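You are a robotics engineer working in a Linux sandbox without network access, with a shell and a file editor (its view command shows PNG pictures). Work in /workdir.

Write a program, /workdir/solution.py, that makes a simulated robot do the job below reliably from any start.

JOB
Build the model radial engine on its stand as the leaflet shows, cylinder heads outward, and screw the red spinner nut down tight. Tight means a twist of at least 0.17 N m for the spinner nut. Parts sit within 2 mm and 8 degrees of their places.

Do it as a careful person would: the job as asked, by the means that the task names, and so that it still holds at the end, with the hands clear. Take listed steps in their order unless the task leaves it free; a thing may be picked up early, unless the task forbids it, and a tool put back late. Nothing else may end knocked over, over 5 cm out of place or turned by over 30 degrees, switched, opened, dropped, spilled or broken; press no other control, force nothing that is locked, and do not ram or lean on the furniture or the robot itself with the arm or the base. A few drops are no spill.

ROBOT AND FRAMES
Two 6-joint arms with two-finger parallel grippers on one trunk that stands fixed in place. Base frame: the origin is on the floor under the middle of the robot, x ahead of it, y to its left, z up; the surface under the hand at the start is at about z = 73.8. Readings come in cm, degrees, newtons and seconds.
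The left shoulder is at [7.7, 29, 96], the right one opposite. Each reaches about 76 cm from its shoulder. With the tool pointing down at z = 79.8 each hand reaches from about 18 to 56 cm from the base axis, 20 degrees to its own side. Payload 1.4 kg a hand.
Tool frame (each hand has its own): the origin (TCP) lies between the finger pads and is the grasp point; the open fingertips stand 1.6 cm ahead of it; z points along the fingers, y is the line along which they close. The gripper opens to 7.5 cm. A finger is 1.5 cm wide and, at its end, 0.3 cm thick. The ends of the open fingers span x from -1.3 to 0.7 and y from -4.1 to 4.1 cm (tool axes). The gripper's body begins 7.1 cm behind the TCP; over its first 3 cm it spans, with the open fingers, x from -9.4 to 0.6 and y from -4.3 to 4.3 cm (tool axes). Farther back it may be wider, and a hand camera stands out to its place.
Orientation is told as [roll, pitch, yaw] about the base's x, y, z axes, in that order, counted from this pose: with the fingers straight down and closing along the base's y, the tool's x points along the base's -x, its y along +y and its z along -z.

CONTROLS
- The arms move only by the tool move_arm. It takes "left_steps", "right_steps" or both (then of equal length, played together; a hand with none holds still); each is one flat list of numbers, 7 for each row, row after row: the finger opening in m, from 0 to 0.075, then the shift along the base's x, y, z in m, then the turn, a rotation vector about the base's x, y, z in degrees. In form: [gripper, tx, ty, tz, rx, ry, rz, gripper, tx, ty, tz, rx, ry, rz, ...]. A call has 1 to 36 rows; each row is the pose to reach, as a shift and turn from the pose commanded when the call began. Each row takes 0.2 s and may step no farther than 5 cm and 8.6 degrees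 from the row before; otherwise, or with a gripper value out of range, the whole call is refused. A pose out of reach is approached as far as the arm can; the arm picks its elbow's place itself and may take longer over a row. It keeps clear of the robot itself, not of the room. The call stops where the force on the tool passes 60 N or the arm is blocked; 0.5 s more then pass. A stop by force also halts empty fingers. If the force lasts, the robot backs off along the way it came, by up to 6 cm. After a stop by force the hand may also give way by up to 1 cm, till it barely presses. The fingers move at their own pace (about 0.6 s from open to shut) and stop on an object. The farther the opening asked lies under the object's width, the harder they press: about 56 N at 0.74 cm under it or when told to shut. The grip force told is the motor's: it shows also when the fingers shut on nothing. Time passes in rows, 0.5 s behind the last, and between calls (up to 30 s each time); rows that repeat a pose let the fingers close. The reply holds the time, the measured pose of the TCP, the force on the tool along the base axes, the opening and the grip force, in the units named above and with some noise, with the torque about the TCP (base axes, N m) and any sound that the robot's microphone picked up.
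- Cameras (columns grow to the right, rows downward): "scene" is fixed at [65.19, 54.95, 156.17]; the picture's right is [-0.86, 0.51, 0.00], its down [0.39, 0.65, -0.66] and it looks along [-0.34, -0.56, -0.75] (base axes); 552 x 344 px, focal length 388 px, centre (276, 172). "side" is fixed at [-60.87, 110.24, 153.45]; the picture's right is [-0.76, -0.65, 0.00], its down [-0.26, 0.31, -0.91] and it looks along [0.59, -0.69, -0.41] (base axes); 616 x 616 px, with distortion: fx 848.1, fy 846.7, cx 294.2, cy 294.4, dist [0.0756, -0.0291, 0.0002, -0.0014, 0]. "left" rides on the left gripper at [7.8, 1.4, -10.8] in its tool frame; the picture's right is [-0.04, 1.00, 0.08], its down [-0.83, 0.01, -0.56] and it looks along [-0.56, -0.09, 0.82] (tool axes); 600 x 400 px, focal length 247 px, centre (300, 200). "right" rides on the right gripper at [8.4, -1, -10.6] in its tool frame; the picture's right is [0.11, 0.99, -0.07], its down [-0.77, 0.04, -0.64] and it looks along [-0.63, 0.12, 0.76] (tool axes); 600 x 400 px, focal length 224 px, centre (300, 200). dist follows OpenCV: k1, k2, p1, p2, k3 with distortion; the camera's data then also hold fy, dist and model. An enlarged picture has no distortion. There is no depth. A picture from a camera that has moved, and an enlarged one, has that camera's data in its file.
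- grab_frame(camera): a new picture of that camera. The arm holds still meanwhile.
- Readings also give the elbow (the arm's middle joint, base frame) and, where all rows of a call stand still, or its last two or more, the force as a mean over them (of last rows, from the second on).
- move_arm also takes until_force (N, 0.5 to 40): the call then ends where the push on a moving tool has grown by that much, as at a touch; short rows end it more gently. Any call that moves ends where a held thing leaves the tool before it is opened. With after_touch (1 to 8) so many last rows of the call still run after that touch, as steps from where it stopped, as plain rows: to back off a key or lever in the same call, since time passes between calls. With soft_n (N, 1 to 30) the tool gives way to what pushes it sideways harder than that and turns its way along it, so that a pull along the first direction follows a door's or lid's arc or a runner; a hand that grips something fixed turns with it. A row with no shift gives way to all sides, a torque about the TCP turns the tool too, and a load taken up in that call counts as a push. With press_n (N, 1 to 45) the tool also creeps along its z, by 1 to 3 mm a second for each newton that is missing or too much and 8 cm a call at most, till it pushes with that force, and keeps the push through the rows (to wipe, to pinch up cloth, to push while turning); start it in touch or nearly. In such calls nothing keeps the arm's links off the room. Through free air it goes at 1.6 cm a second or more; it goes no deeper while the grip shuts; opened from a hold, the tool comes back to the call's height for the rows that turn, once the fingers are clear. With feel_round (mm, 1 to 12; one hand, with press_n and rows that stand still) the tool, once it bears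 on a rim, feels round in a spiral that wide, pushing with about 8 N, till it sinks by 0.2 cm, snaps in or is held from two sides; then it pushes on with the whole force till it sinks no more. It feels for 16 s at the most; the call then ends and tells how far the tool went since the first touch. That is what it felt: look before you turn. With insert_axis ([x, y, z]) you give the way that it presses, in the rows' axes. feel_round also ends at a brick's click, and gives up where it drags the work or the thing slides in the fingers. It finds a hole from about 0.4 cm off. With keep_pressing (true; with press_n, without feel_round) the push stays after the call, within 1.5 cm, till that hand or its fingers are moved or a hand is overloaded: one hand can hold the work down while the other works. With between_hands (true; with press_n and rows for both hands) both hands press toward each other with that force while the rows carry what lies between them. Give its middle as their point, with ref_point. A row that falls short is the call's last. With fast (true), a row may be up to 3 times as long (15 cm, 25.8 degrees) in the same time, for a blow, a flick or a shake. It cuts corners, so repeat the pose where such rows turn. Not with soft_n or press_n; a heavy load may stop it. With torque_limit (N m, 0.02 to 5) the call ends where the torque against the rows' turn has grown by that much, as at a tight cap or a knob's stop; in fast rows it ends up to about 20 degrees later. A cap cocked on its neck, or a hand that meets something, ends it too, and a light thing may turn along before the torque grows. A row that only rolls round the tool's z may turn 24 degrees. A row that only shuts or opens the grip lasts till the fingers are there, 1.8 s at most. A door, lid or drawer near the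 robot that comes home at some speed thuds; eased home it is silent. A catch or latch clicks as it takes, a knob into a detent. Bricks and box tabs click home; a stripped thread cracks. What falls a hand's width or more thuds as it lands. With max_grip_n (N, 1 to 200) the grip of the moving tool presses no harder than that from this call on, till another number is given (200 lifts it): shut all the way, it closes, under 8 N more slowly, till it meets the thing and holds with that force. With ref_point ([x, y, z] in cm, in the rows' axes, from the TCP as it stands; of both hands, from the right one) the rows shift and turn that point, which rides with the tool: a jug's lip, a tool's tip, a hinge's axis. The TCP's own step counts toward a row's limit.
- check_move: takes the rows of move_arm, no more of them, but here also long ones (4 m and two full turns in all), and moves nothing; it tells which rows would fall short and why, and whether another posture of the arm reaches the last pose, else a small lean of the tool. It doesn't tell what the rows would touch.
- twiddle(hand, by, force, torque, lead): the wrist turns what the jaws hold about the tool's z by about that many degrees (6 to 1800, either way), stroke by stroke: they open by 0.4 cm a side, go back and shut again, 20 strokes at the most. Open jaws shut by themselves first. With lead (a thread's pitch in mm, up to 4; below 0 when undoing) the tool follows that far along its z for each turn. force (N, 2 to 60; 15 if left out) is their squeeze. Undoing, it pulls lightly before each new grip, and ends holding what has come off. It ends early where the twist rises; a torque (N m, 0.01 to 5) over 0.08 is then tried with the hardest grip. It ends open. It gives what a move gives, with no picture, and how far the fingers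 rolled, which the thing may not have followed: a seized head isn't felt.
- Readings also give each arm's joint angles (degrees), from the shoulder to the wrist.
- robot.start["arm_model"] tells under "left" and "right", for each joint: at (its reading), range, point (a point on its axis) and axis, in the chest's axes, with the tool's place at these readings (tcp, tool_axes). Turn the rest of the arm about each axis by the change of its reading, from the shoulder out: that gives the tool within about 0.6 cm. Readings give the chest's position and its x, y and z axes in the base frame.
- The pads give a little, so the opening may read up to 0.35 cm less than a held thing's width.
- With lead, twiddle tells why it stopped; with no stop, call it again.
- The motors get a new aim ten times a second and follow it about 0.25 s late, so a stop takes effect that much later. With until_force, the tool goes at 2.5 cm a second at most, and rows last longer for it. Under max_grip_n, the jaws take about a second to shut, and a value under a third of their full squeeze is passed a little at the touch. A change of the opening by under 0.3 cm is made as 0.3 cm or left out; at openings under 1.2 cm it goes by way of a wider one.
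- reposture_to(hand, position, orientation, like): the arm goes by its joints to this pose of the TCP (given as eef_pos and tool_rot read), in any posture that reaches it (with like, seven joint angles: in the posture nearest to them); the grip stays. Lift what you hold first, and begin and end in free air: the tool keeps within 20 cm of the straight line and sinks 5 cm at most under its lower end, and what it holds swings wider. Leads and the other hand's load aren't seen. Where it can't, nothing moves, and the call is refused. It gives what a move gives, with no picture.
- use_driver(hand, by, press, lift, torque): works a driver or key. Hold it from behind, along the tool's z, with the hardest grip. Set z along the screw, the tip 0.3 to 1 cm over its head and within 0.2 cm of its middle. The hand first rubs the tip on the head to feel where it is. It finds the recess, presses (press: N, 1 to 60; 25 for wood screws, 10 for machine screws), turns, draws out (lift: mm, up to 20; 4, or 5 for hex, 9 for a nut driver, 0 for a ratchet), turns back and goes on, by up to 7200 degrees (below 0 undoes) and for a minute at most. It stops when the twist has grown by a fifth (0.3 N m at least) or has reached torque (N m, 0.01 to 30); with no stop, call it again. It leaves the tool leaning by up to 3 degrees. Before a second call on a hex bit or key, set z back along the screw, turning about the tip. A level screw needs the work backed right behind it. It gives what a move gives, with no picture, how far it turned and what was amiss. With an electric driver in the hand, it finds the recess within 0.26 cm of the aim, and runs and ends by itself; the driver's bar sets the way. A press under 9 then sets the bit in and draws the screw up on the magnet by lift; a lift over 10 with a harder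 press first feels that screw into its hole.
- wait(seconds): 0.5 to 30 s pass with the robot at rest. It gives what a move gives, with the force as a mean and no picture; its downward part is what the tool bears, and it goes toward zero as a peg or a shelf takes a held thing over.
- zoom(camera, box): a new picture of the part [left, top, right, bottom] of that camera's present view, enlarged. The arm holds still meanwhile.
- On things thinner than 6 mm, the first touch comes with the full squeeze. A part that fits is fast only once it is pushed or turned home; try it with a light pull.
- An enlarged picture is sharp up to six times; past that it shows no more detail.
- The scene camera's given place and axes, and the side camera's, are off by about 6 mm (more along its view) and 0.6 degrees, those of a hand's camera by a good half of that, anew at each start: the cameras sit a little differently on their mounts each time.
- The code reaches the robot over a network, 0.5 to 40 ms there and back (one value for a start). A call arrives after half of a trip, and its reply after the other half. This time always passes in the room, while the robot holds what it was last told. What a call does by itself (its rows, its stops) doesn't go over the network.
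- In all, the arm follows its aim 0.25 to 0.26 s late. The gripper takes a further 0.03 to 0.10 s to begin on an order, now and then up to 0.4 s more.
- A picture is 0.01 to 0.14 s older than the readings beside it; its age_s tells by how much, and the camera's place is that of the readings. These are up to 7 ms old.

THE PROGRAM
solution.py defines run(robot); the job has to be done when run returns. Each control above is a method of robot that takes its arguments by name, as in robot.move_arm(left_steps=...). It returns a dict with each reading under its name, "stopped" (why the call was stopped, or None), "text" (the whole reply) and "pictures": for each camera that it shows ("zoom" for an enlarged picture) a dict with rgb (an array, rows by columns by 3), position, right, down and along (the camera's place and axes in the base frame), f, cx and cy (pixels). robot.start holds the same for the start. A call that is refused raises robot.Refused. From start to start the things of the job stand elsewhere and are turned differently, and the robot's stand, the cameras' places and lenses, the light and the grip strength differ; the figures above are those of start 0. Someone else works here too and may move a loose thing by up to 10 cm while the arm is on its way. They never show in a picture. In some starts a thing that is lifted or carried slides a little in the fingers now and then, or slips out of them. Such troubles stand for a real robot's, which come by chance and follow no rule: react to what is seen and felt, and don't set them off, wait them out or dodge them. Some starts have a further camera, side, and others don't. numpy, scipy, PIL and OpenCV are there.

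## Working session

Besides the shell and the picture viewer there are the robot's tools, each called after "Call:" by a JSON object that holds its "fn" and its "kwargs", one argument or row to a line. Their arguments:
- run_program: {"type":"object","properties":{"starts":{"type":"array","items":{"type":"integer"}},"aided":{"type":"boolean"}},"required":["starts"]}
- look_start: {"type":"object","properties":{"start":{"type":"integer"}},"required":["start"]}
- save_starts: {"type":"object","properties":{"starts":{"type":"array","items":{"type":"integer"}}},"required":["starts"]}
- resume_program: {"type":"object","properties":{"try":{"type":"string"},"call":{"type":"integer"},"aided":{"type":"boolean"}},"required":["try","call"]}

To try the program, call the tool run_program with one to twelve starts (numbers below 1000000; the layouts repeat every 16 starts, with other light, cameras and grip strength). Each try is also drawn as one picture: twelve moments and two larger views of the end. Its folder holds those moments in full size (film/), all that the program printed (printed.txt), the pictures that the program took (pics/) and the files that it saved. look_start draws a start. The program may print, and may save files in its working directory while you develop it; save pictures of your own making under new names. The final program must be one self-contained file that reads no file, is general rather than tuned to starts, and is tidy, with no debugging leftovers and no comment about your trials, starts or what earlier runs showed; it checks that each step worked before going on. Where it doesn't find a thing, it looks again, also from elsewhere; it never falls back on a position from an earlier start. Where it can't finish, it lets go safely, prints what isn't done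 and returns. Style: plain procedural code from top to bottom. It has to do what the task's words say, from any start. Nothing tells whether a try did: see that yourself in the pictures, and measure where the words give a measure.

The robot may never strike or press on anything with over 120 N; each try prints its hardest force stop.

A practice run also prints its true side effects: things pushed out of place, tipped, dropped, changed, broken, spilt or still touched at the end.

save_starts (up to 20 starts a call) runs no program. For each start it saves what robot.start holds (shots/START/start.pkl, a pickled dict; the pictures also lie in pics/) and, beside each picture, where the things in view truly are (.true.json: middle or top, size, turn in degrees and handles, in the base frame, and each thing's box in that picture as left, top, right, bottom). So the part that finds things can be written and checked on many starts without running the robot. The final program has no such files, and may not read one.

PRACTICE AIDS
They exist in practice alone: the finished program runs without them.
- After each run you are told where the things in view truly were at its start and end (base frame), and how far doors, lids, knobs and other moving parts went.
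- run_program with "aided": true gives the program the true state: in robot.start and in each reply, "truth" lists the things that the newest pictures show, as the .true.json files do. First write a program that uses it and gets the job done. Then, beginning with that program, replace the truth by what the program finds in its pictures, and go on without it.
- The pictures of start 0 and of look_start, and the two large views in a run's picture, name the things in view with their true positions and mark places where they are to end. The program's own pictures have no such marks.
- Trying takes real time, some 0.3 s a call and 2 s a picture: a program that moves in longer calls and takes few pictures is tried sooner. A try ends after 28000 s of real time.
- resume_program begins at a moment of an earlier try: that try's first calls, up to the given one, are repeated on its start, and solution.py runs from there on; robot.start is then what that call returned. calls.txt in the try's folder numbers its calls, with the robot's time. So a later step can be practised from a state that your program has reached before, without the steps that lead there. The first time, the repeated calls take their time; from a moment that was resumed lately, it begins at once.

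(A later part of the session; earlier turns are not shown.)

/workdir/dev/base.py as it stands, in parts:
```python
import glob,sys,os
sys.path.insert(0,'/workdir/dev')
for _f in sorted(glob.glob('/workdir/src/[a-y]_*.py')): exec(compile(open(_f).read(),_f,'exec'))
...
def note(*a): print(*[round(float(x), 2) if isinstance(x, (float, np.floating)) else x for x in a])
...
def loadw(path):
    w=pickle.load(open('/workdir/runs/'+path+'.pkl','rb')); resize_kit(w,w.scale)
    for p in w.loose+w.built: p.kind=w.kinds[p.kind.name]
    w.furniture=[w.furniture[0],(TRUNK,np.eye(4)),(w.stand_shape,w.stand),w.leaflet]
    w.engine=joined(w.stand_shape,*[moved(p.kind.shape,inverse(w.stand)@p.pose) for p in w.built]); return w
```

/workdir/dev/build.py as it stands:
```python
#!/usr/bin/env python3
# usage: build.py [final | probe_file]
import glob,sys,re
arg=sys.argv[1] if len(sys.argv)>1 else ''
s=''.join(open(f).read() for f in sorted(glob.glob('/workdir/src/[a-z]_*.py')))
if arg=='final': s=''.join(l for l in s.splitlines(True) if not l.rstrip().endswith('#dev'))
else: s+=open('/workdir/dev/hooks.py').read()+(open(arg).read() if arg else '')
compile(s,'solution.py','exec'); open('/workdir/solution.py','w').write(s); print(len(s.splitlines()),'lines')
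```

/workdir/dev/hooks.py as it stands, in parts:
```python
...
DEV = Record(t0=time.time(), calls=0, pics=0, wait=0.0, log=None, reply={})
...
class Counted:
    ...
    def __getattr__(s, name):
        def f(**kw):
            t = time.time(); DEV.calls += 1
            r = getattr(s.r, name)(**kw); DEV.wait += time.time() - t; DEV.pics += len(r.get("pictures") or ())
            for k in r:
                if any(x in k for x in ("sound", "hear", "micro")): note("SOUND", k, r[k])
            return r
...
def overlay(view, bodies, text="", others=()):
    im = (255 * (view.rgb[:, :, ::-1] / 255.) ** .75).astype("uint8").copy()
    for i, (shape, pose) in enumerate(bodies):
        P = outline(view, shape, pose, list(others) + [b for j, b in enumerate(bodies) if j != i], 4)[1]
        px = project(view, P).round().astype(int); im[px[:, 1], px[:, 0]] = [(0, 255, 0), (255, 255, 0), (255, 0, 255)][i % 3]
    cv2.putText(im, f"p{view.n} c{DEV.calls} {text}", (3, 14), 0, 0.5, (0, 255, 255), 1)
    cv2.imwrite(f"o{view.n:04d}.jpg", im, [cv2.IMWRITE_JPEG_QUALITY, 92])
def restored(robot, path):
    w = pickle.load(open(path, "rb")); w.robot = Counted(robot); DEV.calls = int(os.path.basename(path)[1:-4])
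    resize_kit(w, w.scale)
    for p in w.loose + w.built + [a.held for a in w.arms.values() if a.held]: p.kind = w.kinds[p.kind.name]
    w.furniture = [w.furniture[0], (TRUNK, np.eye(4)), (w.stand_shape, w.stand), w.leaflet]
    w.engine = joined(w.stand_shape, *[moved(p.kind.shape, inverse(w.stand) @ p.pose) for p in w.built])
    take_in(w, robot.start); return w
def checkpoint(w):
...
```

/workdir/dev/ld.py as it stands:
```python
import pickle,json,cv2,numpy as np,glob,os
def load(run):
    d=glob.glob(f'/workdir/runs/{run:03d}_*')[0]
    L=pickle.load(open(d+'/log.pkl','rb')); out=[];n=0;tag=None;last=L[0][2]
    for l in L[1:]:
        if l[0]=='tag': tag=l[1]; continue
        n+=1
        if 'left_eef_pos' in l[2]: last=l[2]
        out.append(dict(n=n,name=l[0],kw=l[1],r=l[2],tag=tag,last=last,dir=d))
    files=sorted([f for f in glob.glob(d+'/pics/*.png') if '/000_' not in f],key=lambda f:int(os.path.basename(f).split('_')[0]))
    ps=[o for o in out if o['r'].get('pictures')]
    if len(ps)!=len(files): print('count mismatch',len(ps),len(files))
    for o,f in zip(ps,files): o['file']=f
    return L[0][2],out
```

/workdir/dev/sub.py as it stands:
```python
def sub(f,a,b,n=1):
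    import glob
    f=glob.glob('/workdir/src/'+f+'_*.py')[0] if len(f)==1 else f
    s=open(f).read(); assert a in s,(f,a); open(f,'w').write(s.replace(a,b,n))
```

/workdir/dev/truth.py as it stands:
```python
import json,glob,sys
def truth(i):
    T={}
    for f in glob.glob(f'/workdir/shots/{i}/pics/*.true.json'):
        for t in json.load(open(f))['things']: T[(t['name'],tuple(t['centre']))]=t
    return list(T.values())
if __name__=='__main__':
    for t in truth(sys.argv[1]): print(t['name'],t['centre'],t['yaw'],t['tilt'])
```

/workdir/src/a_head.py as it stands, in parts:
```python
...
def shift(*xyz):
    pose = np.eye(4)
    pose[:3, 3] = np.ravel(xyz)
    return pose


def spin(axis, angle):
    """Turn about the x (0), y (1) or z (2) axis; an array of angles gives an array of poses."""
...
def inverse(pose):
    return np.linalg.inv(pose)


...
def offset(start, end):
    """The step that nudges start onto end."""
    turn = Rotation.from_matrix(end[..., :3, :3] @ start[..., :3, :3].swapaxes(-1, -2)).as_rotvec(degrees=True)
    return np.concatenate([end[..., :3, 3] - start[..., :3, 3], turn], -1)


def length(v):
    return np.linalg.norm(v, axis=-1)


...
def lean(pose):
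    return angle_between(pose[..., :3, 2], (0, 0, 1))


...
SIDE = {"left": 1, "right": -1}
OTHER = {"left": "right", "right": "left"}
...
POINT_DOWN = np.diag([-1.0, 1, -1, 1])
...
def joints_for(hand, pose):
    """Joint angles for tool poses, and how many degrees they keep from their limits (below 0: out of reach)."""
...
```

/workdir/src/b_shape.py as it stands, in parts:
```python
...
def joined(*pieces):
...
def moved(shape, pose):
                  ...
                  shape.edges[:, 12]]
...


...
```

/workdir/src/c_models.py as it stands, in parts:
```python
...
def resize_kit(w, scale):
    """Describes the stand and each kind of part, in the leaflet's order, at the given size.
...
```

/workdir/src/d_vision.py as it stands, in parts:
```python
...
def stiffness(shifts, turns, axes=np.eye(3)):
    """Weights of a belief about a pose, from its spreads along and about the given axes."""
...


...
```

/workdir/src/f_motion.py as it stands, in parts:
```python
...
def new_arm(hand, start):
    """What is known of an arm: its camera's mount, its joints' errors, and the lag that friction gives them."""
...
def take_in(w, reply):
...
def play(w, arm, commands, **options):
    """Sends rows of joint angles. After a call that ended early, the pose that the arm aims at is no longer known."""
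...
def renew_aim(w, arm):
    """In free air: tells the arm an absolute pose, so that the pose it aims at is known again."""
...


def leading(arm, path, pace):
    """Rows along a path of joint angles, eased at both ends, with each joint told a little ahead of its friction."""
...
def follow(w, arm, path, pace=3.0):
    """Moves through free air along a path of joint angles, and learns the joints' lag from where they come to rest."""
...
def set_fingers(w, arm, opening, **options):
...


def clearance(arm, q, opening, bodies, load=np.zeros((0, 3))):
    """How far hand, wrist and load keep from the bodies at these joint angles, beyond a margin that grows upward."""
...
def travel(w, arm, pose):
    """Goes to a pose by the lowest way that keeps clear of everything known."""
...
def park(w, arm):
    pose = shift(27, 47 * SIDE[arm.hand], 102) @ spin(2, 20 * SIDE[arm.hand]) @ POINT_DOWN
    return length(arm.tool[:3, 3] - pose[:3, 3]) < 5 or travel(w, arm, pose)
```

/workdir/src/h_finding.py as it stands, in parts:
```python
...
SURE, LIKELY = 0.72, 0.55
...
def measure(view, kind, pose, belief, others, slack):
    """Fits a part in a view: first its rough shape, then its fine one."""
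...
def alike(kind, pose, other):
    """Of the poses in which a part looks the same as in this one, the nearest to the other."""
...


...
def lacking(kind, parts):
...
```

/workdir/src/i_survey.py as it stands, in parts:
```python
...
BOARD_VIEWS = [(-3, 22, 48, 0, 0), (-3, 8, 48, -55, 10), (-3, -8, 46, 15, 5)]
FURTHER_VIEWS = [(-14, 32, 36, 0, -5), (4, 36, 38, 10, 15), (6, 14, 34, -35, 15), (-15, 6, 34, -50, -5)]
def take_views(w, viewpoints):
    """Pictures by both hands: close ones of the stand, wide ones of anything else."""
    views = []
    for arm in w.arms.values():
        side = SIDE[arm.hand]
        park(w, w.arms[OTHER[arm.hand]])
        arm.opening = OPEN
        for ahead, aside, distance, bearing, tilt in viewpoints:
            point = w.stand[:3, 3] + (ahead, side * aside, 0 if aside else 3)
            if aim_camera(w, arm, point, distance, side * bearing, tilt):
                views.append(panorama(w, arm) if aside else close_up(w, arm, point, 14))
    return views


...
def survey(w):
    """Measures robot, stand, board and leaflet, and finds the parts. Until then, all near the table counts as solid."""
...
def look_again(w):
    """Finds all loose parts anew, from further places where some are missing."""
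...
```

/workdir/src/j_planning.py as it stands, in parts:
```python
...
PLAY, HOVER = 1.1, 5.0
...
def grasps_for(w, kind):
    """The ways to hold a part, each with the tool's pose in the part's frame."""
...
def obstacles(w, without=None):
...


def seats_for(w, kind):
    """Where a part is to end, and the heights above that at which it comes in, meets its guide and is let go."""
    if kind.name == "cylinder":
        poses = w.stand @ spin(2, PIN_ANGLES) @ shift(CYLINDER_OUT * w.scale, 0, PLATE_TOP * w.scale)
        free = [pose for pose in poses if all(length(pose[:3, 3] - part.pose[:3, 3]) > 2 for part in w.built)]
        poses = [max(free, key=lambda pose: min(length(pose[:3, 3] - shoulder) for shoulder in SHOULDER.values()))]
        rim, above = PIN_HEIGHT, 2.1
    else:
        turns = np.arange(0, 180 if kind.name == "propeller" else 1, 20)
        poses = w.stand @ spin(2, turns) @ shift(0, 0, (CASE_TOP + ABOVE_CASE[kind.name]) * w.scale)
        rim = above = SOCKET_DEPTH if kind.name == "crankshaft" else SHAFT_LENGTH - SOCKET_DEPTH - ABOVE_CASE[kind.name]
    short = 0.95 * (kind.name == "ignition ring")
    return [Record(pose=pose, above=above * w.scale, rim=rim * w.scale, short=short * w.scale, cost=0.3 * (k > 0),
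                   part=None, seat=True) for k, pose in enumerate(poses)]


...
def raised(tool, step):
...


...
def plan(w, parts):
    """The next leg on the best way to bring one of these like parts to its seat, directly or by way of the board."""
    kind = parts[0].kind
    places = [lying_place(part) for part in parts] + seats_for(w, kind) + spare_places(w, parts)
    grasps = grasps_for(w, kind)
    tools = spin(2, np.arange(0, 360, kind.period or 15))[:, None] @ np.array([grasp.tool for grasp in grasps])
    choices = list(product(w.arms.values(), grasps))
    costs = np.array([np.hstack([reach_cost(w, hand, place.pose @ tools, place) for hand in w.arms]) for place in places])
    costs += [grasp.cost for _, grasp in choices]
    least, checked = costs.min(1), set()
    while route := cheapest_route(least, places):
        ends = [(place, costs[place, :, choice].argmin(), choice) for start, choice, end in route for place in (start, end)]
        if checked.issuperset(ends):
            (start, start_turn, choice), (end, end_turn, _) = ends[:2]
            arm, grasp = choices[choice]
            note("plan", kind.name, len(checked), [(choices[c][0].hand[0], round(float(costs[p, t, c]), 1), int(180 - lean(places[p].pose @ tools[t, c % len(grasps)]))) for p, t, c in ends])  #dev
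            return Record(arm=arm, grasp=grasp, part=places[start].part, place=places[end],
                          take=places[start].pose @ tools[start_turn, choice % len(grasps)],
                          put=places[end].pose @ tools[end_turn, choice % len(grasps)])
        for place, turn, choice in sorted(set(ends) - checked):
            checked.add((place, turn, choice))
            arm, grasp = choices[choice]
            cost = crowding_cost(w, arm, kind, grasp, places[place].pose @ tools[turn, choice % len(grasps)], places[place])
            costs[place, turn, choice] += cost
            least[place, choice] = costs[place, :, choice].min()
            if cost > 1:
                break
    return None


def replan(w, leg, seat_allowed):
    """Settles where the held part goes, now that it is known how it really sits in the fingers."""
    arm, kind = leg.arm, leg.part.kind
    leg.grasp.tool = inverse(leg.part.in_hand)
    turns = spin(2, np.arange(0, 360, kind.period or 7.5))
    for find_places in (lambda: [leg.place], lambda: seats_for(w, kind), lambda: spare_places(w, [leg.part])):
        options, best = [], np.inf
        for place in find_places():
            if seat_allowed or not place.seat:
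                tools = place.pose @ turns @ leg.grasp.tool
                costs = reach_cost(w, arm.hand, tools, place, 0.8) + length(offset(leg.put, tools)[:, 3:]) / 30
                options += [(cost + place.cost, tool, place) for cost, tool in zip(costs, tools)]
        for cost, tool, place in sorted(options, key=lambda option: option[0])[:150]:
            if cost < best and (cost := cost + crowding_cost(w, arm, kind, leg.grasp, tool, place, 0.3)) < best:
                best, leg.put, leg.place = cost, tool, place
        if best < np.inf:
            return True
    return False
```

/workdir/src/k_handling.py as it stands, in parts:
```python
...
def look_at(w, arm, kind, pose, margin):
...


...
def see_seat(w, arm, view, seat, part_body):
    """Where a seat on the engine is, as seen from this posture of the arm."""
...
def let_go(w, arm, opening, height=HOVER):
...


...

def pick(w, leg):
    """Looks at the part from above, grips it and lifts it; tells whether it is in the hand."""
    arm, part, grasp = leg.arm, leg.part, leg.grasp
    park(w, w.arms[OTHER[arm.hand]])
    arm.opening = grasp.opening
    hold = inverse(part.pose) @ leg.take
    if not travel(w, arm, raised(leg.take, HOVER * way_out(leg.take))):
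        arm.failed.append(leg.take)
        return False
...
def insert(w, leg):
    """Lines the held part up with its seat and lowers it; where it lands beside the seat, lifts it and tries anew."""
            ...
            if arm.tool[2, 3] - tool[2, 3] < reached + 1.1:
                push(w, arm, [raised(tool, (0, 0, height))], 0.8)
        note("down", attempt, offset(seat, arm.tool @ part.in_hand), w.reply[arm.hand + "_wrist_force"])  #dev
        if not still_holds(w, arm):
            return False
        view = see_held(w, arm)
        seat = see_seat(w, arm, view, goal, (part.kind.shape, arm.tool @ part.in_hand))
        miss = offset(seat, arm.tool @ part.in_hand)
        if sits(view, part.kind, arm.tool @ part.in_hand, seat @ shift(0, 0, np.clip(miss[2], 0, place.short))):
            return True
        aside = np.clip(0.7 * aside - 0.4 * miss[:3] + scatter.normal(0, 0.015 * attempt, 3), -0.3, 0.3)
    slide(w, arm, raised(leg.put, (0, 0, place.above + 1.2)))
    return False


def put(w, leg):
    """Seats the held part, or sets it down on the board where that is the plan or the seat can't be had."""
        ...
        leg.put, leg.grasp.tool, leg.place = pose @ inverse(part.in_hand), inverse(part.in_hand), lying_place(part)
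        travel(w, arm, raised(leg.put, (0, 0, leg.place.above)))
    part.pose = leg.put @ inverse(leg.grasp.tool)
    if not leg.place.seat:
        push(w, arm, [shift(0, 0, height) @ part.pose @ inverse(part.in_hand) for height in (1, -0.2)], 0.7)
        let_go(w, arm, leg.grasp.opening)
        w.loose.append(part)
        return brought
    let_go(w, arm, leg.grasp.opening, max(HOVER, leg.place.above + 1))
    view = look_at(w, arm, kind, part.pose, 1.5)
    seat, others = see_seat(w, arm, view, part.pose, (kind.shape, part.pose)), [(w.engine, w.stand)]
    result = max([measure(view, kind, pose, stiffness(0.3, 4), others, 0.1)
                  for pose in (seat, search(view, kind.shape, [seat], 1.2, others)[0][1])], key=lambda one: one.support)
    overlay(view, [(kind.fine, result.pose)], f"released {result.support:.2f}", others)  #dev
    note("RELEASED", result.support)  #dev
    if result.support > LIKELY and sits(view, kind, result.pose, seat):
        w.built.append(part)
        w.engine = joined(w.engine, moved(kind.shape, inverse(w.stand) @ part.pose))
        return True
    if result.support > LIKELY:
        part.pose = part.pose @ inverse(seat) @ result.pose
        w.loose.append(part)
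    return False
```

```bash
cd /workdir && cat > src/l_nut.py <<'E'


# ---------------------------------------------------------------- screwing the nut down

THREAD_TURNS, TIGHT_TWIST, LIGHT_GRIP, FULL_GRIP, STROKE_STEP = 7, 0.26, 14, 200, 5


def stroke_for(w, arm, seat, grasp):
    """Tool poses along the longest clockwise stroke about the shaft that the arm can make with a grasp on the nut."""
    tools = seat @ spin(2, np.arange(360, 0, -STROKE_STEP)) @ grasp.tool
    q, room = joints_for(arm.hand, tools)
    good = np.minimum(room, joints_for(arm.hand, raised(tools, (0, 0, 3)))[1]) > 4
    if good.any():
        good[good] = clearance(arm, q[good], grasp.opening, w.furniture) > 1
    runs = ndimage.label(np.tile(good, 2))[0]
    run = np.flatnonzero(runs == 1 + np.bincount(runs, minlength=2)[1:].argmax()) % len(tools)
    return tools[run[max(0, len(run) - 31) // 2:][:31]]


def turn_nut(w, arm, tools, pace, **options):
    return play(w, arm, leading(arm, joints_for(arm.hand, tools[1:])[0], pace), **options)


def see_nut(w, arm, kind, goal, height):
    """The nut's seat as seen from here and how high the nut stands above it, or None where it isn't on the shaft."""
    view = look_at(w, arm, kind, goal, 1.5)
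    seat = see_seat(w, arm, view, goal, (kind.shape, goal @ shift(0, 0, height)))
    result = max([measure(view, kind, seat @ shift(0, 0, start), stiffness((0.1, 0.1, 0.3), 3), [(w.engine, w.stand)], 0.2)
                  for start in (height, 0.4)], key=lambda one: one.support)
    miss = offset(seat, alike(kind, result.pose, seat))
    note("NUT", result.support, miss); overlay(view, [(kind.shape, result.pose)], "nut")  #dev
    return (seat, miss[2]) if result.support > LIKELY and length(miss[:2]) < 0.5 and length(miss[3:]) < 10 else None


def screw_down(w, leg):
    """Starts the held nut on its thread, runs it down with a light grip, and tightens it until the twist ends two
    strokes in a row."""
    arm, grasp, kind, goal, height = leg.arm, leg.grasp, leg.part.kind, leg.place.pose, leg.place.short
    held = arm.tool @ leg.part.in_hand
    axis = shift(*leg.seat[:2, 3], held[2, 3])
    turns = spin(2, -STROKE_STEP * np.arange(max(4, len(stroke_for(w, arm, goal, grasp)))))
    turn_nut(w, arm, axis @ turns @ shift(0, 0, -0.25) @ shift(-held[:3, 3]) @ arm.tool, 3)
    let_go(w, arm, grasp.opening)
    options = [(one, hold) for one, hold in product(w.arms.values(), grasps_for(w, kind)) if lean(hold.tool) > 125]
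    arm, grasp = max(options, key=lambda option: len(stroke_for(w, option[0], goal, option[1]))
                     + 2 * (option[0] is leg.arm) - ((180 - lean(option[1].tool)) / 16) ** 2)
    stroke, arm.opening = inverse(goal) @ stroke_for(w, arm, goal, grasp), grasp.opening
    note("strokes", arm.hand, len(turns), len(stroke), 180 - lean(grasp.tool))  #dev
    park(w, w.arms[OTHER[arm.hand]])
    travel(w, arm, raised(goal @ stroke[0], (0, 0, 3)))
    seen, turned, stops = see_nut(w, arm, kind, goal, height), STROKE_STEP * (len(turns) - 1), 0
    while seen and stops < 2 and turned < 2 * 360 * THREAD_TURNS:
        tools = seen[0] @ shift(0, 0, np.clip(seen[1], 0, 1) + 0.12) @ stroke
        if arm.aim is None:
            renew_aim(w, arm)
        here = length(offset(arm.tool, tools)[:, 3:]).argmin()
        follow(w, arm, joints_for(arm.hand, tools[here::-1])[0], 1.5)
        if seen := see_nut(w, arm, kind, goal, seen[1]):
            note("back", offset(tools[0], arm.tool), turned)  #dev
            if turned < 360 * THREAD_TURNS and seen[1] > -0.05 and not stops:
                set_fingers(w, arm, 0, max_grip_n=LIGHT_GRIP)
                turn_nut(w, arm, raised(tools, (0, 0, -0.15)), 3)
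            else:
                set_fingers(w, arm, 0, max_grip_n=FULL_GRIP)
                turn_nut(w, arm, tools, 0.5, torque_limit=TIGHT_TWIST)
            done = length(offset(tools[0], arm.tool)[3:])
            tight = "torque grew" in (w.reply["stopped"] or "") and seen[1] < 0.25 and arm.gap > 0.8 * grasp.width
            note("stroke", done, tight, arm.gap, w.reply[arm.hand + "_torque"])  #dev
            stops, turned = tight * (1 + stops * (done < 30)), turned + max(done, 60)
            set_fingers(w, arm, grasp.opening, max_grip_n=FULL_GRIP)
    let_go(w, arm, grasp.opening)
    if stops == 2 and see_nut(w, arm, kind, goal, 0):
        build_in(w, leg.part, goal)
    return not lacking(kind, w.built)
E
cat > src/z_run.py <<'E'


# ---------------------------------------------------------------- the job

def build(w):
    """Builds the parts in, in the leaflet's order; stops at a part that can't be had or seated."""
    for kind in w.kinds.values():
        while left := lacking(kind, w.built):
            for _ in range(12):
                checkpoint(w)  #dev
                if not any(part.kind is kind for part in w.loose) or w.unsure:
                    look_again(w)
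                parts = [part for part in w.loose if part.kind is kind]
                leg = plan(w, parts) if parts else None
                known = len(w.loose + w.built)
                if leg and pick(w, leg):
                    put(w, leg)
                w.unsure = not leg or len(w.loose + w.built) < known
                if lacking(kind, w.built) < left:
                    break
            else:
                return


def run(robot):
    robot = Counted(robot)  #dev
    w = Record(robot=robot, arms={hand: new_arm(hand, robot.start) for hand in SIDE}, built=[], loose=[], unsure=False)
    resize_kit(w, 1.0)
    take_in(w, robot.start)
    if robot.start["t"] > 1: w = resumed(robot); build(w)  #dev
    else:  #dev
      if survey(w): build(w)  #dev
    for arm in w.arms.values():
        park(w, arm)
    undone = [kind.name for kind in w.kinds.values() if lacking(kind, w.built)]
    print("Not done: " + ", ".join(undone) + "." if undone else "The engine is built and its spinner nut is tight.")
    print("calls", DEV.calls, "wait", int(DEV.wait), "cpu", int(time.process_time()))  #dev
E
cat >> dev/hooks.py <<'E'
def resumed(robot):
    import glob
    key = lambda r: list(r["left_eef_pos"]) + list(r["right_eef_pos"]) + [r["t"]]
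    d = lambda f: round(length(np.subtract(key(pickle.load(open(f, "rb"))), key(robot.start))), 1)
    f = min(sorted(glob.glob("/workdir/runs/*/w[0-9]*.key")), key=d)
    w = restored(robot.r, f[:-4] + ".pkl"); note(f, d(f)); w.unsure = getattr(w, "unsure", False)
    return w
E
python3 - <<'E'
import sys; sys.path.insert(0,'/workdir/dev')
from sub import sub
sub('f','shift(27, 47 * SIDE[arm.hand], 102) @ spin(2, 20 * SIDE[arm.hand]) @ POINT_DOWN','shift(28, 48 * SIDE[arm.hand], 102) @ spin(2, 25 * SIDE[arm.hand]) @ spin(1, -15) @ POINT_DOWN')
sub('j','short = 0.95 * (kind.name == "ignition ring")','short = {"ignition ring": 0.95, "spinner nut": 0.72}.get(kind.name, 0)')
sub('j','''    costs += [grasp.cost for _, grasp in choices]
''','''    costs += [grasp.cost for _, grasp in choices]
    if kind.name == "spinner nut":
        costs[len(parts)] += 25 / np.maximum(np.isfinite(costs[len(parts)]).sum(0), 1)
''')
sub('j','''        if best < np.inf:
            return True''','''        if best < np.inf:
            if kind.name == "spinner nut" and leg.place.seat:
                leg.put = [*stroke_for(w, arm, leg.place.pose, leg.grasp), leg.put][0]
            return True''')
sub('k','''np.clip(miss[2], 0, place.short))):
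            return True''','''np.clip(miss[2], 0, place.short))):
            leg.seat = seat
            return True''')
sub('k','''    let_go(w, arm, leg.grasp.opening, max(HOVER''','''    if kind.name == "spinner nut":
        return screw_down(w, leg)
    let_go(w, arm, leg.grasp.opening, max(HOVER''')
sub('k','''        w.built.append(part)
        w.engine = joined(w.engine, moved(kind.shape, inverse(w.stand) @ part.pose))
        return True''','''        build_in(w, part, part.pose)
        return True''')
sub('k','''def pick(w, leg):''','''def build_in(w, part, pose):
    part.pose = pose
    w.built.append(part)
    w.engine = joined(w.engine, moved(part.kind.shape, inverse(w.stand) @ pose))


def pick(w, leg):''')
sub('i','''    views = []
    for viewpoints in (BOARD_VIEWS, FURTHER_VIEWS):''','''    views = []
    note("LOOK AGAIN")  #dev
    for viewpoints in (BOARD_VIEWS, FURTHER_VIEWS):''')
sub('/workdir/dev/hooks.py','''            for k in r:
                if any(x in k for x in ("sound", "hear", "micro")): note("SOUND", k, r[k])''','''            for k in r:
                if k not in s.start and "allow" not in k and k not in ("truth",) and "mean" not in k and name != "zoom": note("KEY", k, r[k])''')
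E
python3 dev/build.py; python3 - <<'E'
exec(open('/workdir/dev/base.py').read())
w=loadw('019_start0/w659')
for h in SIDE:
    q,r=joints_for(h,shift(28, 48 * SIDE[h], 102) @ spin(2, 25 * SIDE[h]) @ spin(1, -15) @ POINT_DOWN); print(q,r,clearance(w.arms[h],q,7.5,obstacles(w)))
kind=w.kinds['spinner nut']; goal=seats_for(w,kind)[0].pose
t=time.time()
for a in w.arms.values(): print([(int(180-lean(g.tool)),len(stroke_for(w,a,goal,g))) for g in grasps_for(w,kind) if lean(g.tool)>125])
print(time.time()-t)
E
```

```text
1739 lines
[-39.316  -0.861  95.571  70.736  86.331 -13.848] 17.264201386536115 [2.]
[-39.316  -0.861  95.571  70.736  86.331 -13.848] 17.264201386536115 [2.]
[(52, 4), (45, 4), (37, 4), (30, 4), (22, 3), (14, 1), (7, 0), (0, 0), (7, 0), (14, 0), (22, 17), (30, 24), (37, 28), (45, 28), (52, 30)]
[(52, 5), (45, 5), (37, 5), (30, 5), (22, 4), (14, 3), (7, 1), (0, 0), (7, 0), (14, 0), (22, 24), (30, 28), (37, 30), (45, 30), (52, 30)]
0.11328506469726562
```

Call:
{"fn": "run_program", "kwargs": {
  "starts": [1,3,4,5,9,10,11,14],
  "aided": true
}}

```text
start 1: the program ran to its end; ended at 1201 s after 790 calls; force stops 0; side effects: none; picture: runs/022_start1/film.png
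truly, at the start (base frame, cm): engine stand middle [41.8, -10.1, 78.3], turned -88.0 degrees; model crankshaft middle [49.9, 23.0, 80.3], turned 75.0 degrees; finned cylinder middle [33.5, -39.0, 76.7], turned -88.0 degrees; finned cylinder middle [26.6, -23.0, 76.7], turned -51.0 degrees; finned cylinder middle [29.8, 13.4, 76.7], turned -96.0 degrees; finned cylinder middle [35.3, 21.2, 76.7], turned -97.0 degrees; finned cylinder middle [27.1, -10.7, 76.7], turned -65.0 degrees; finned cylinder middle [52.5, 16.9, 76.7], turned 164.0 degrees; finned cylinder middle [53.9, 2.7, 76.7], turned 74.0 degrees; finned cylinder middle [45.9, -45.2, 76.7], turned -163.0 degrees; finned cylinder middle [24.8, 9.0, 76.3], turned -160.0 degrees; ignition ring middle [40.3, -27.5, 75.7], turned 142.0 degrees; large brass gear middle [24.0, -33.4, 75.8], turned 173.0 degrees; gear cover middle [24.8, 1.0, 75.6], turned -159.0 degrees; small steel gear middle [24.0, -39.3, 75.7], turned 69.0 degrees; nose case middle [37.4, -43.8, 75.9], turned -71.0 degrees
truly, at the end (base frame, cm): engine stand middle [41.9, -10.0, 78.3], turned -88.0 degrees; model crankshaft middle [41.9, -10.0, 85.4], turned 0.0 degrees; finned cylinder middle [47.5, -4.9, 79.9], turned 42.0 degrees; finned cylinder middle [49.5, -9.8, 79.9], turned 2.0 degrees; finned cylinder middle [43.4, -17.5, 79.9], turned -78.0 degrees; finned cylinder middle [34.7, -7.7, 79.9], turned 162.0 degrees; finned cylinder middle [47.8, -14.7, 79.9], turned -38.0 degrees; finned cylinder middle [42.9, -2.6, 79.9], turned 82.0 degrees; finned cylinder middle [38.3, -16.7, 79.9], turned -118.0 degrees; finned cylinder middle [37.8, -3.6, 79.9], turned 123.0 degrees; finned cylinder middle [34.8, -12.9, 79.9], turned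 -158.0 degrees; ignition ring middle [41.8, -10.0, 82.0], turned 12.0 degrees; large brass gear middle [41.9, -10.0, 82.2], turned 12.0 degrees; gear cover middle [41.8, -10.0, 83.6], turned -79.0 degrees; small steel gear middle [41.8, -10.0, 84.9], turned -32.0 degrees; nose case middle [41.8, -10.0, 86.3], turned 19.0 degrees
The engine is built and its spinner nut is tight.
calls 790 wait 1903 cpu 99

start 3: the program ran to its end; ended at 827 s after 850 calls; force stops 0; side effects: none; picture: runs/022_start3/film.png
truly, at the start (base frame, cm): engine stand middle [46.5, -21.2, 78.4], turned -167.0 degrees; model crankshaft middle [59.2, 16.5, 80.4], turned -167.0 degrees; finned cylinder middle [51.7, -45.8, 76.9], turned -12.0 degrees; finned cylinder middle [42.4, 0.1, 76.9], turned 178.0 degrees; finned cylinder middle [33.8, -2.7, 76.9], turned -139.0 degrees; finned cylinder middle [45.2, 14.2, 76.9], turned 119.0 degrees; finned cylinder middle [23.1, -39.6, 76.6], turned 175.0 degrees; finned cylinder middle [58.5, 5.9, 76.9], turned -42.0 degrees; finned cylinder middle [61.2, -1.3, 76.9], turned -128.0 degrees; finned cylinder middle [45.0, -52.3, 76.9], turned 139.0 degrees; finned cylinder middle [39.1, 18.3, 76.9], turned 138.0 degrees; ignition ring middle [50.0, -38.2, 75.9], turned 59.0 degrees; large brass gear middle [41.4, 8.0, 76.0], turned -160.0 degrees; gear cover middle [33.4, -48.6, 76.1], turned -125.0 degrees; small steel gear middle [38.9, -38.6, 75.9], turned 159.0 degrees; nose case middle [35.2, -34.4, 76.1], turned -107.0 degrees
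truly, at the end (base frame, cm): engine stand middle [46.6, -21.2, 78.4], turned -167.0 degrees; model crankshaft middle [46.5, -21.2, 85.3], turned -167.0 degrees; finned cylinder middle [53.9, -20.9, 79.9], turned 3.0 degrees; finned cylinder middle [47.5, -14.0, 79.9], turned 83.0 degrees; finned cylinder middle [48.2, -28.4, 79.9], turned -77.0 degrees; finned cylinder middle [52.4, -25.7, 79.9], turned -37.0 degrees; finned cylinder middle [23.1, -39.6, 76.6], turned 175.0 degrees; finned cylinder middle [43.2, -27.7, 79.9], turned -118.0 degrees; finned cylinder middle [39.6, -19.1, 79.9], turned 163.0 degrees; finned cylinder middle [42.6, -15.1, 79.9], turned 124.0 degrees; finned cylinder middle [52.0, -16.3, 79.9], turned 43.0 degrees; ignition ring middle [50.0, -38.2, 75.9], turned 59.0 degrees; large brass gear middle [41.4, 8.0, 76.0], turned -160.0 degrees; gear cover middle [33.4, -48.6, 76.1], turned -125.0 degrees; small steel gear middle [38.9, -38.6, 75.9], turned 159.0 degrees; nose case middle [35.2, -34.4, 76.1], turned -107.0 degrees
Not done: cylinder, brass gear, ignition ring, gear cover, steel gear, nose case, spacer, propeller, spinner nut.
calls 850 wait 790 cpu 121

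start 4: the program ran to its end; ended at 1030 s after 658 calls; force stops 0; side effects: none; picture: runs/022_start4/film.png
truly, at the start (base frame, cm): engine stand middle [44.9, 2.7, 77.0], turned -76.0 degrees; model crankshaft middle [41.4, 33.3, 78.9], turned -174.0 degrees; finned cylinder middle [52.9, -22.6, 75.5], turned 141.0 degrees; finned cylinder middle [26.9, -17.0, 74.7], turned -95.0 degrees; finned cylinder middle [29.6, 9.4, 75.5], turned 166.0 degrees; finned cylinder middle [28.6, 29.1, 75.5], turned 55.0 degrees; finned cylinder middle [51.4, -9.4, 75.5], turned -103.0 degrees; finned cylinder middle [45.8, 27.8, 75.5], turned -134.0 degrees; finned cylinder middle [29.7, 20.8, 75.5], turned 103.0 degrees; finned cylinder middle [38.1, -31.5, 75.5], turned -89.0 degrees; finned cylinder middle [48.1, 16.5, 75.5], turned 105.0 degrees; ignition ring middle [45.3, -19.9, 74.6], turned -98.0 degrees; large brass gear middle [45.9, -30.8, 74.7], turned -124.0 degrees; gear cover middle [21.6, 18.7, 74.4], turned 0.0 degrees; small steel gear middle [48.8, -38.0, 73.7], turned 42.0 degrees; nose case middle [32.4, -33.6, 74.7], turned 120.0 degrees
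truly, at the end (base frame, cm): engine stand middle [44.8, 2.8, 77.0], turned -78.0 degrees; model crankshaft middle [44.8, 2.8, 83.6], turned -169.0 degrees; finned cylinder middle [42.6, -3.9, 78.5], turned -108.0 degrees; finned cylinder middle [40.1, 8.0, 78.5], turned 132.0 degrees; finned cylinder middle [47.4, -3.8, 78.5], turned -68.0 degrees; finned cylinder middle [51.8, 4.2, 78.5], turned 11.0 degrees; finned cylinder middle [37.9, 3.8, 78.5], turned 171.0 degrees; finned cylinder middle [49.2, 8.3, 78.5], turned 51.0 degrees; finned cylinder middle [38.8, -0.9, 78.5], turned -149.0 degrees; finned cylinder middle [51.0, -0.6, 78.5], turned -28.0 degrees; finned cylinder middle [44.6, 9.8, 78.5], turned 92.0 degrees; ignition ring middle [44.9, 2.8, 80.5], turned -54.0 degrees; large brass gear middle [44.9, 2.8, 80.6], turned -35.0 degrees; gear cover middle [44.9, 2.8, 81.9], turned 72.0 degrees; small steel gear middle [44.8, 2.8, 83.2], turned 95.0 degrees; nose case middle [44.8, 2.8, 84.4], turned 100.0 degrees
The engine is built and its spinner nut is tight.
calls 658 wait 1811 cpu 80

start 5: the program ran to its end; ended at 1189 s after 930 calls; force stops 0; side effects: none; picture: runs/022_start5/film.png
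truly, at the start (base frame, cm): engine stand middle [56.4, -10.2, 77.0], turned 166.0 degrees; model crankshaft middle [62.4, 21.4, 78.9], turned -53.0 degrees; finned cylinder middle [62.5, -39.9, 75.5], turned -79.0 degrees; finned cylinder middle [34.8, -15.5, 75.1], turned -133.0 degrees; finned cylinder middle [40.2, -9.6, 75.5], turned 173.0 degrees; finned cylinder middle [48.5, 18.9, 75.5], turned 64.0 degrees; finned cylinder middle [38.4, 3.2, 75.5], turned 91.0 degrees; finned cylinder middle [60.8, 13.8, 75.5], turned -168.0 degrees; finned cylinder middle [67.5, 27.3, 75.5], turned -177.0 degrees; finned cylinder middle [43.1, -26.9, 75.5], turned 57.0 degrees; finned cylinder middle [40.1, 17.7, 75.5], turned 68.0 degrees; ignition ring middle [52.0, -27.6, 74.5], turned 3.0 degrees; large brass gear middle [36.6, -31.2, 74.6], turned -78.0 degrees; gear cover middle [41.2, 24.8, 74.6], turned -93.0 degrees; small steel gear middle [40.0, -40.5, 74.5], turned -146.0 degrees; nose case middle [40.4, -48.0, 73.8], turned 165.0 degrees
truly, at the end (base frame, cm): engine stand middle [57.4, -9.8, 77.0], turned 167.0 degrees; model crankshaft middle [57.3, -9.8, 83.9], turned -103.0 degrees; finned cylinder middle [62.8, -39.8, 75.5], turned -79.0 degrees; finned cylinder middle [34.9, -15.5, 75.1], turned -132.0 degrees; finned cylinder middle [40.4, -9.5, 75.5], turned 173.0 degrees; finned cylinder middle [48.7, 18.9, 75.5], turned 64.0 degrees; finned cylinder middle [69.3, 2.8, 74.7], turned -95.0 degrees; finned cylinder middle [61.0, 13.8, 75.5], turned -168.0 degrees; finned cylinder middle [67.7, 27.4, 75.5], turned -177.0 degrees; finned cylinder middle [64.4, -7.7, 78.5], turned 16.0 degrees; finned cylinder middle [40.3, 17.8, 75.5], turned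 68.0 degrees; ignition ring middle [52.2, -27.5, 74.5], turned 3.0 degrees; large brass gear middle [36.8, -31.1, 74.6], turned -78.0 degrees; gear cover middle [41.4, 24.8, 74.6], turned -93.0 degrees; small steel gear middle [40.3, -40.5, 74.5], turned -146.0 degrees; nose case middle [40.4, -48.0, 73.8], turned 165.0 degrees
Not done: cylinder, brass gear, ignition ring, gear cover, steel gear, nose case, spacer, propeller, spinner nut.
calls 930 wait 1895 cpu 117

start 9: the program ran to its end; ended at 1071 s after 724 calls; force stops 0; side effects: none; picture: runs/022_start9/film.png
truly, at the start (base frame, cm): engine stand middle [51.4, -20.6, 77.0], turned -92.0 degrees; model crankshaft middle [58.1, 14.0, 78.8], turned 12.0 degrees; finned cylinder middle [55.8, -41.5, 75.6], turned -142.0 degrees; finned cylinder middle [34.9, -16.5, 75.6], turned 134.0 degrees; finned cylinder middle [37.0, 8.1, 75.6], turned 122.0 degrees; finned cylinder middle [44.6, 8.1, 75.6], turned 15.0 degrees; finned cylinder middle [47.1, -37.3, 75.6], turned -150.0 degrees; finned cylinder middle [56.3, 0.8, 75.6], turned -106.0 degrees; finned cylinder middle [64.6, 12.4, 75.6], turned -129.0 degrees; finned cylinder middle [56.9, -46.4, 75.6], turned -138.0 degrees; finned cylinder middle [32.2, -8.9, 75.2], turned -168.0 degrees; ignition ring middle [58.5, -56.9, 74.5], turned -20.0 degrees; large brass gear middle [38.9, 17.4, 74.7], turned -154.0 degrees; gear cover middle [37.6, -40.7, 74.8], turned 139.0 degrees; small steel gear middle [31.9, -44.3, 74.6], turned 39.0 degrees; nose case middle [33.0, -35.4, 74.8], turned -136.0 degrees
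truly, at the end (base frame, cm): engine stand middle [51.5, -20.6, 77.0], turned -92.0 degrees; model crankshaft middle [51.4, -20.6, 83.5], turned -4.0 degrees; finned cylinder middle [48.3, -14.5, 78.5], turned 118.0 degrees; finned cylinder middle [56.6, -25.3, 78.5], turned -42.0 degrees; finned cylinder middle [56.9, -16.4, 78.5], turned 38.0 degrees; finned cylinder middle [58.3, -20.9, 78.5], turned -2.0 degrees; finned cylinder middle [52.4, -27.4, 78.5], turned -82.0 degrees; finned cylinder middle [45.1, -18.1, 78.5], turned 158.0 degrees; finned cylinder middle [44.9, -22.8, 78.5], turned -162.0 degrees; finned cylinder middle [47.8, -26.4, 78.5], turned -123.0 degrees; finned cylinder middle [52.9, -13.9, 78.5], turned 78.0 degrees; ignition ring middle [51.5, -20.6, 80.4], turned 53.0 degrees; large brass gear middle [51.5, -20.6, 80.5], turned 160.0 degrees; gear cover middle [51.5, -20.6, 81.8], turned -133.0 degrees; small steel gear middle [51.5, -20.6, 83.0], turned 20.0 degrees; nose case middle [51.5, -20.6, 84.2], turned 175.0 degrees
The engine is built and its spinner nut is tight.
calls 724 wait 1766 cpu 93

start 10: the program ran to its end; ended at 1171 s after 755 calls; force stops 0; side effects: none; picture: runs/022_start10/film.png
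truly, at the start (base frame, cm): engine stand middle [48.7, -2.1, 78.0], turned -103.0 degrees; model crankshaft middle [58.0, 28.8, 80.0], turned -91.0 degrees; finned cylinder middle [56.4, -20.6, 76.6], turned -168.0 degrees; finned cylinder middle [36.1, 20.3, 76.6], turned 169.0 degrees; finned cylinder middle [37.7, 32.3, 76.6], turned -137.0 degrees; finned cylinder middle [43.1, 27.5, 76.6], turned 46.0 degrees; finned cylinder middle [34.6, -10.6, 76.6], turned -43.0 degrees; finned cylinder middle [56.6, 23.2, 76.6], turned 81.0 degrees; finned cylinder middle [63.4, 24.7, 76.6], turned -87.0 degrees; finned cylinder middle [37.1, -32.6, 76.6], turned 137.0 degrees; finned cylinder middle [31.5, 27.1, 75.5], turned -118.0 degrees; ignition ring middle [45.4, -25.4, 75.6], turned 153.0 degrees; large brass gear middle [55.3, -32.0, 75.7], turned 138.0 degrees; gear cover middle [34.6, 7.8, 75.8], turned -61.0 degrees; small steel gear middle [46.4, -41.3, 74.7], turned -118.0 degrees; nose case middle [32.5, -25.6, 75.8], turned -69.0 degrees
truly, at the end (base frame, cm): engine stand middle [48.7, -2.1, 78.0], turned -104.0 degrees; model crankshaft middle [48.7, -2.1, 84.7], turned -105.0 degrees; finned cylinder middle [48.3, -9.2, 79.5], turned -94.0 degrees; finned cylinder middle [42.8, 1.9, 79.5], turned 147.0 degrees; finned cylinder middle [46.7, 4.8, 79.5], turned 107.0 degrees; finned cylinder middle [55.1, 1.2, 79.5], turned 27.0 degrees; finned cylinder middle [55.7, -3.7, 79.5], turned -14.0 degrees; finned cylinder middle [51.6, 4.5, 79.5], turned 66.0 degrees; finned cylinder middle [41.7, -2.8, 79.5], turned -173.0 degrees; finned cylinder middle [52.9, -7.8, 79.5], turned -54.0 degrees; finned cylinder middle [43.8, -7.2, 79.5], turned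 -133.0 degrees; ignition ring middle [48.8, -2.0, 81.6], turned 170.0 degrees; large brass gear middle [48.7, -2.1, 81.7], turned 170.0 degrees; gear cover middle [48.7, -2.1, 83.0], turned -74.0 degrees; small steel gear middle [48.7, -2.1, 84.3], turned -10.0 degrees; nose case middle [48.7, -2.1, 85.5], turned 22.0 degrees
The engine is built and its spinner nut is tight.
calls 755 wait 1947 cpu 114

start 11: the program ran to its end; ended at 1540 s after 1379 calls; force stops 0; side effects: none; picture: runs/022_start11/film.png
truly, at the start (base frame, cm): engine stand middle [56.6, 2.4, 77.2], turned -75.0 degrees; model crankshaft middle [60.7, 39.0, 79.0], turned 104.0 degrees; finned cylinder middle [49.5, -32.9, 75.7], turned 42.0 degrees; finned cylinder middle [57.1, -11.0, 75.7], turned 160.0 degrees; finned cylinder middle [45.5, 19.8, 75.7], turned 142.0 degrees; finned cylinder middle [48.7, 31.0, 75.7], turned -165.0 degrees; finned cylinder middle [41.3, -3.5, 75.7], turned 23.0 degrees; finned cylinder middle [64.6, 27.4, 75.7], turned 133.0 degrees; finned cylinder middle [39.1, 10.8, 75.7], turned 117.0 degrees; finned cylinder middle [64.5, -20.5, 75.7], turned 133.0 degrees; finned cylinder middle [44.4, 9.9, 75.7], turned -172.0 degrees; ignition ring middle [61.3, -34.6, 74.8], turned -143.0 degrees; large brass gear middle [38.9, 28.3, 74.9], turned -91.0 degrees; gear cover middle [38.8, -18.1, 75.0], turned 148.0 degrees; small steel gear middle [43.0, -27.8, 74.8], turned -145.0 degrees; nose case middle [49.1, -25.1, 75.0], turned -129.0 degrees
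truly, at the end (base frame, cm): engine stand middle [56.7, 2.4, 77.2], turned -74.0 degrees; model crankshaft middle [56.7, 2.4, 83.6], turned 106.0 degrees; finned cylinder middle [49.9, 3.0, 78.6], turned 175.0 degrees; finned cylinder middle [59.6, -3.8, 78.6], turned -65.0 degrees; finned cylinder middle [51.1, -1.6, 78.6], turned -144.0 degrees; finned cylinder middle [56.0, 9.3, 78.6], turned 96.0 degrees; finned cylinder middle [66.3, -3.9, 75.7], turned -102.0 degrees; finned cylinder middle [60.6, 8.1, 78.6], turned 55.0 degrees; finned cylinder middle [69.5, 3.4, 75.7], turned 83.0 degrees; finned cylinder middle [55.0, -4.2, 78.6], turned -104.0 degrees; finned cylinder middle [63.3, 4.3, 78.6], turned 16.0 degrees; ignition ring middle [61.3, -34.6, 74.8], turned -143.0 degrees; large brass gear middle [38.9, 28.3, 74.9], turned -91.0 degrees; gear cover middle [38.8, -18.1, 75.0], turned 148.0 degrees; small steel gear middle [43.0, -27.8, 74.8], turned -145.0 degrees; nose case middle [49.1, -25.1, 75.0], turned -129.0 degrees
Not done: cylinder, brass gear, ignition ring, gear cover, steel gear, nose case, spacer, propeller, spinner nut.
calls 1379 wait 1398 cpu 309

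start 14: the program ran to its end; ended at 850 s after 844 calls; force stops 0; side effects: none; picture: runs/022_start14/film.png
truly, at the start (base frame, cm): engine stand middle [39.4, -3.7, 78.3], turned -110.0 degrees; model crankshaft middle [49.5, 28.4, 80.1], turned -54.0 degrees; finned cylinder middle [45.9, -45.6, 76.0], turned -144.0 degrees; finned cylinder middle [22.0, -15.2, 76.9], turned -169.0 degrees; finned cylinder middle [25.8, -1.2, 76.9], turned 18.0 degrees; finned cylinder middle [32.2, 26.9, 76.9], turned -25.0 degrees; finned cylinder middle [43.9, -15.8, 76.9], turned 38.0 degrees; finned cylinder middle [47.3, 21.2, 76.9], turned -15.0 degrees; finned cylinder middle [21.1, 9.7, 76.6], turned -11.0 degrees; finned cylinder middle [30.4, -39.1, 76.9], turned -141.0 degrees; finned cylinder middle [43.9, 15.8, 76.9], turned 161.0 degrees; ignition ring middle [39.9, -25.6, 76.0], turned -74.0 degrees; large brass gear middle [24.5, 29.5, 76.1], turned -14.0 degrees; gear cover middle [23.4, -34.8, 76.1], turned -133.0 degrees; small steel gear middle [30.9, -33.0, 76.0], turned -16.0 degrees; nose case middle [19.5, -27.8, 76.1], turned -39.0 degrees
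truly, at the end (base frame, cm): engine stand middle [39.4, -3.7, 78.3], turned -110.0 degrees; model crankshaft middle [39.4, -3.7, 84.5], turned -110.0 degrees; finned cylinder middle [42.8, -9.4, 79.7], turned -59.0 degrees; finned cylinder middle [32.8, -3.7, 79.7], turned -179.0 degrees; finned cylinder middle [38.2, 2.8, 79.7], turned 101.0 degrees; finned cylinder middle [38.3, -10.2, 79.7], turned -100.0 degrees; finned cylinder middle [45.7, -5.9, 79.7], turned -20.0 degrees; finned cylinder middle [45.7, -1.3, 79.7], turned 20.0 degrees; finned cylinder middle [18.3, 10.0, 76.0], turned 9.0 degrees; finned cylinder middle [34.3, 0.6, 79.7], turned 140.0 degrees; finned cylinder middle [42.7, 2.1, 79.7], turned 60.0 degrees; ignition ring middle [39.9, -25.6, 76.0], turned -74.0 degrees; large brass gear middle [24.5, 29.5, 76.1], turned -14.0 degrees; gear cover middle [23.4, -34.8, 76.1], turned -133.0 degrees; small steel gear middle [30.9, -33.0, 76.0], turned -16.0 degrees; nose case middle [19.5, -27.8, 76.1], turned -39.0 degrees
Not done: cylinder, brass gear, ignition ring, gear cover, steel gear, nose case, spacer, propeller, spinner nut.
calls 844 wait 754 cpu 133
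```

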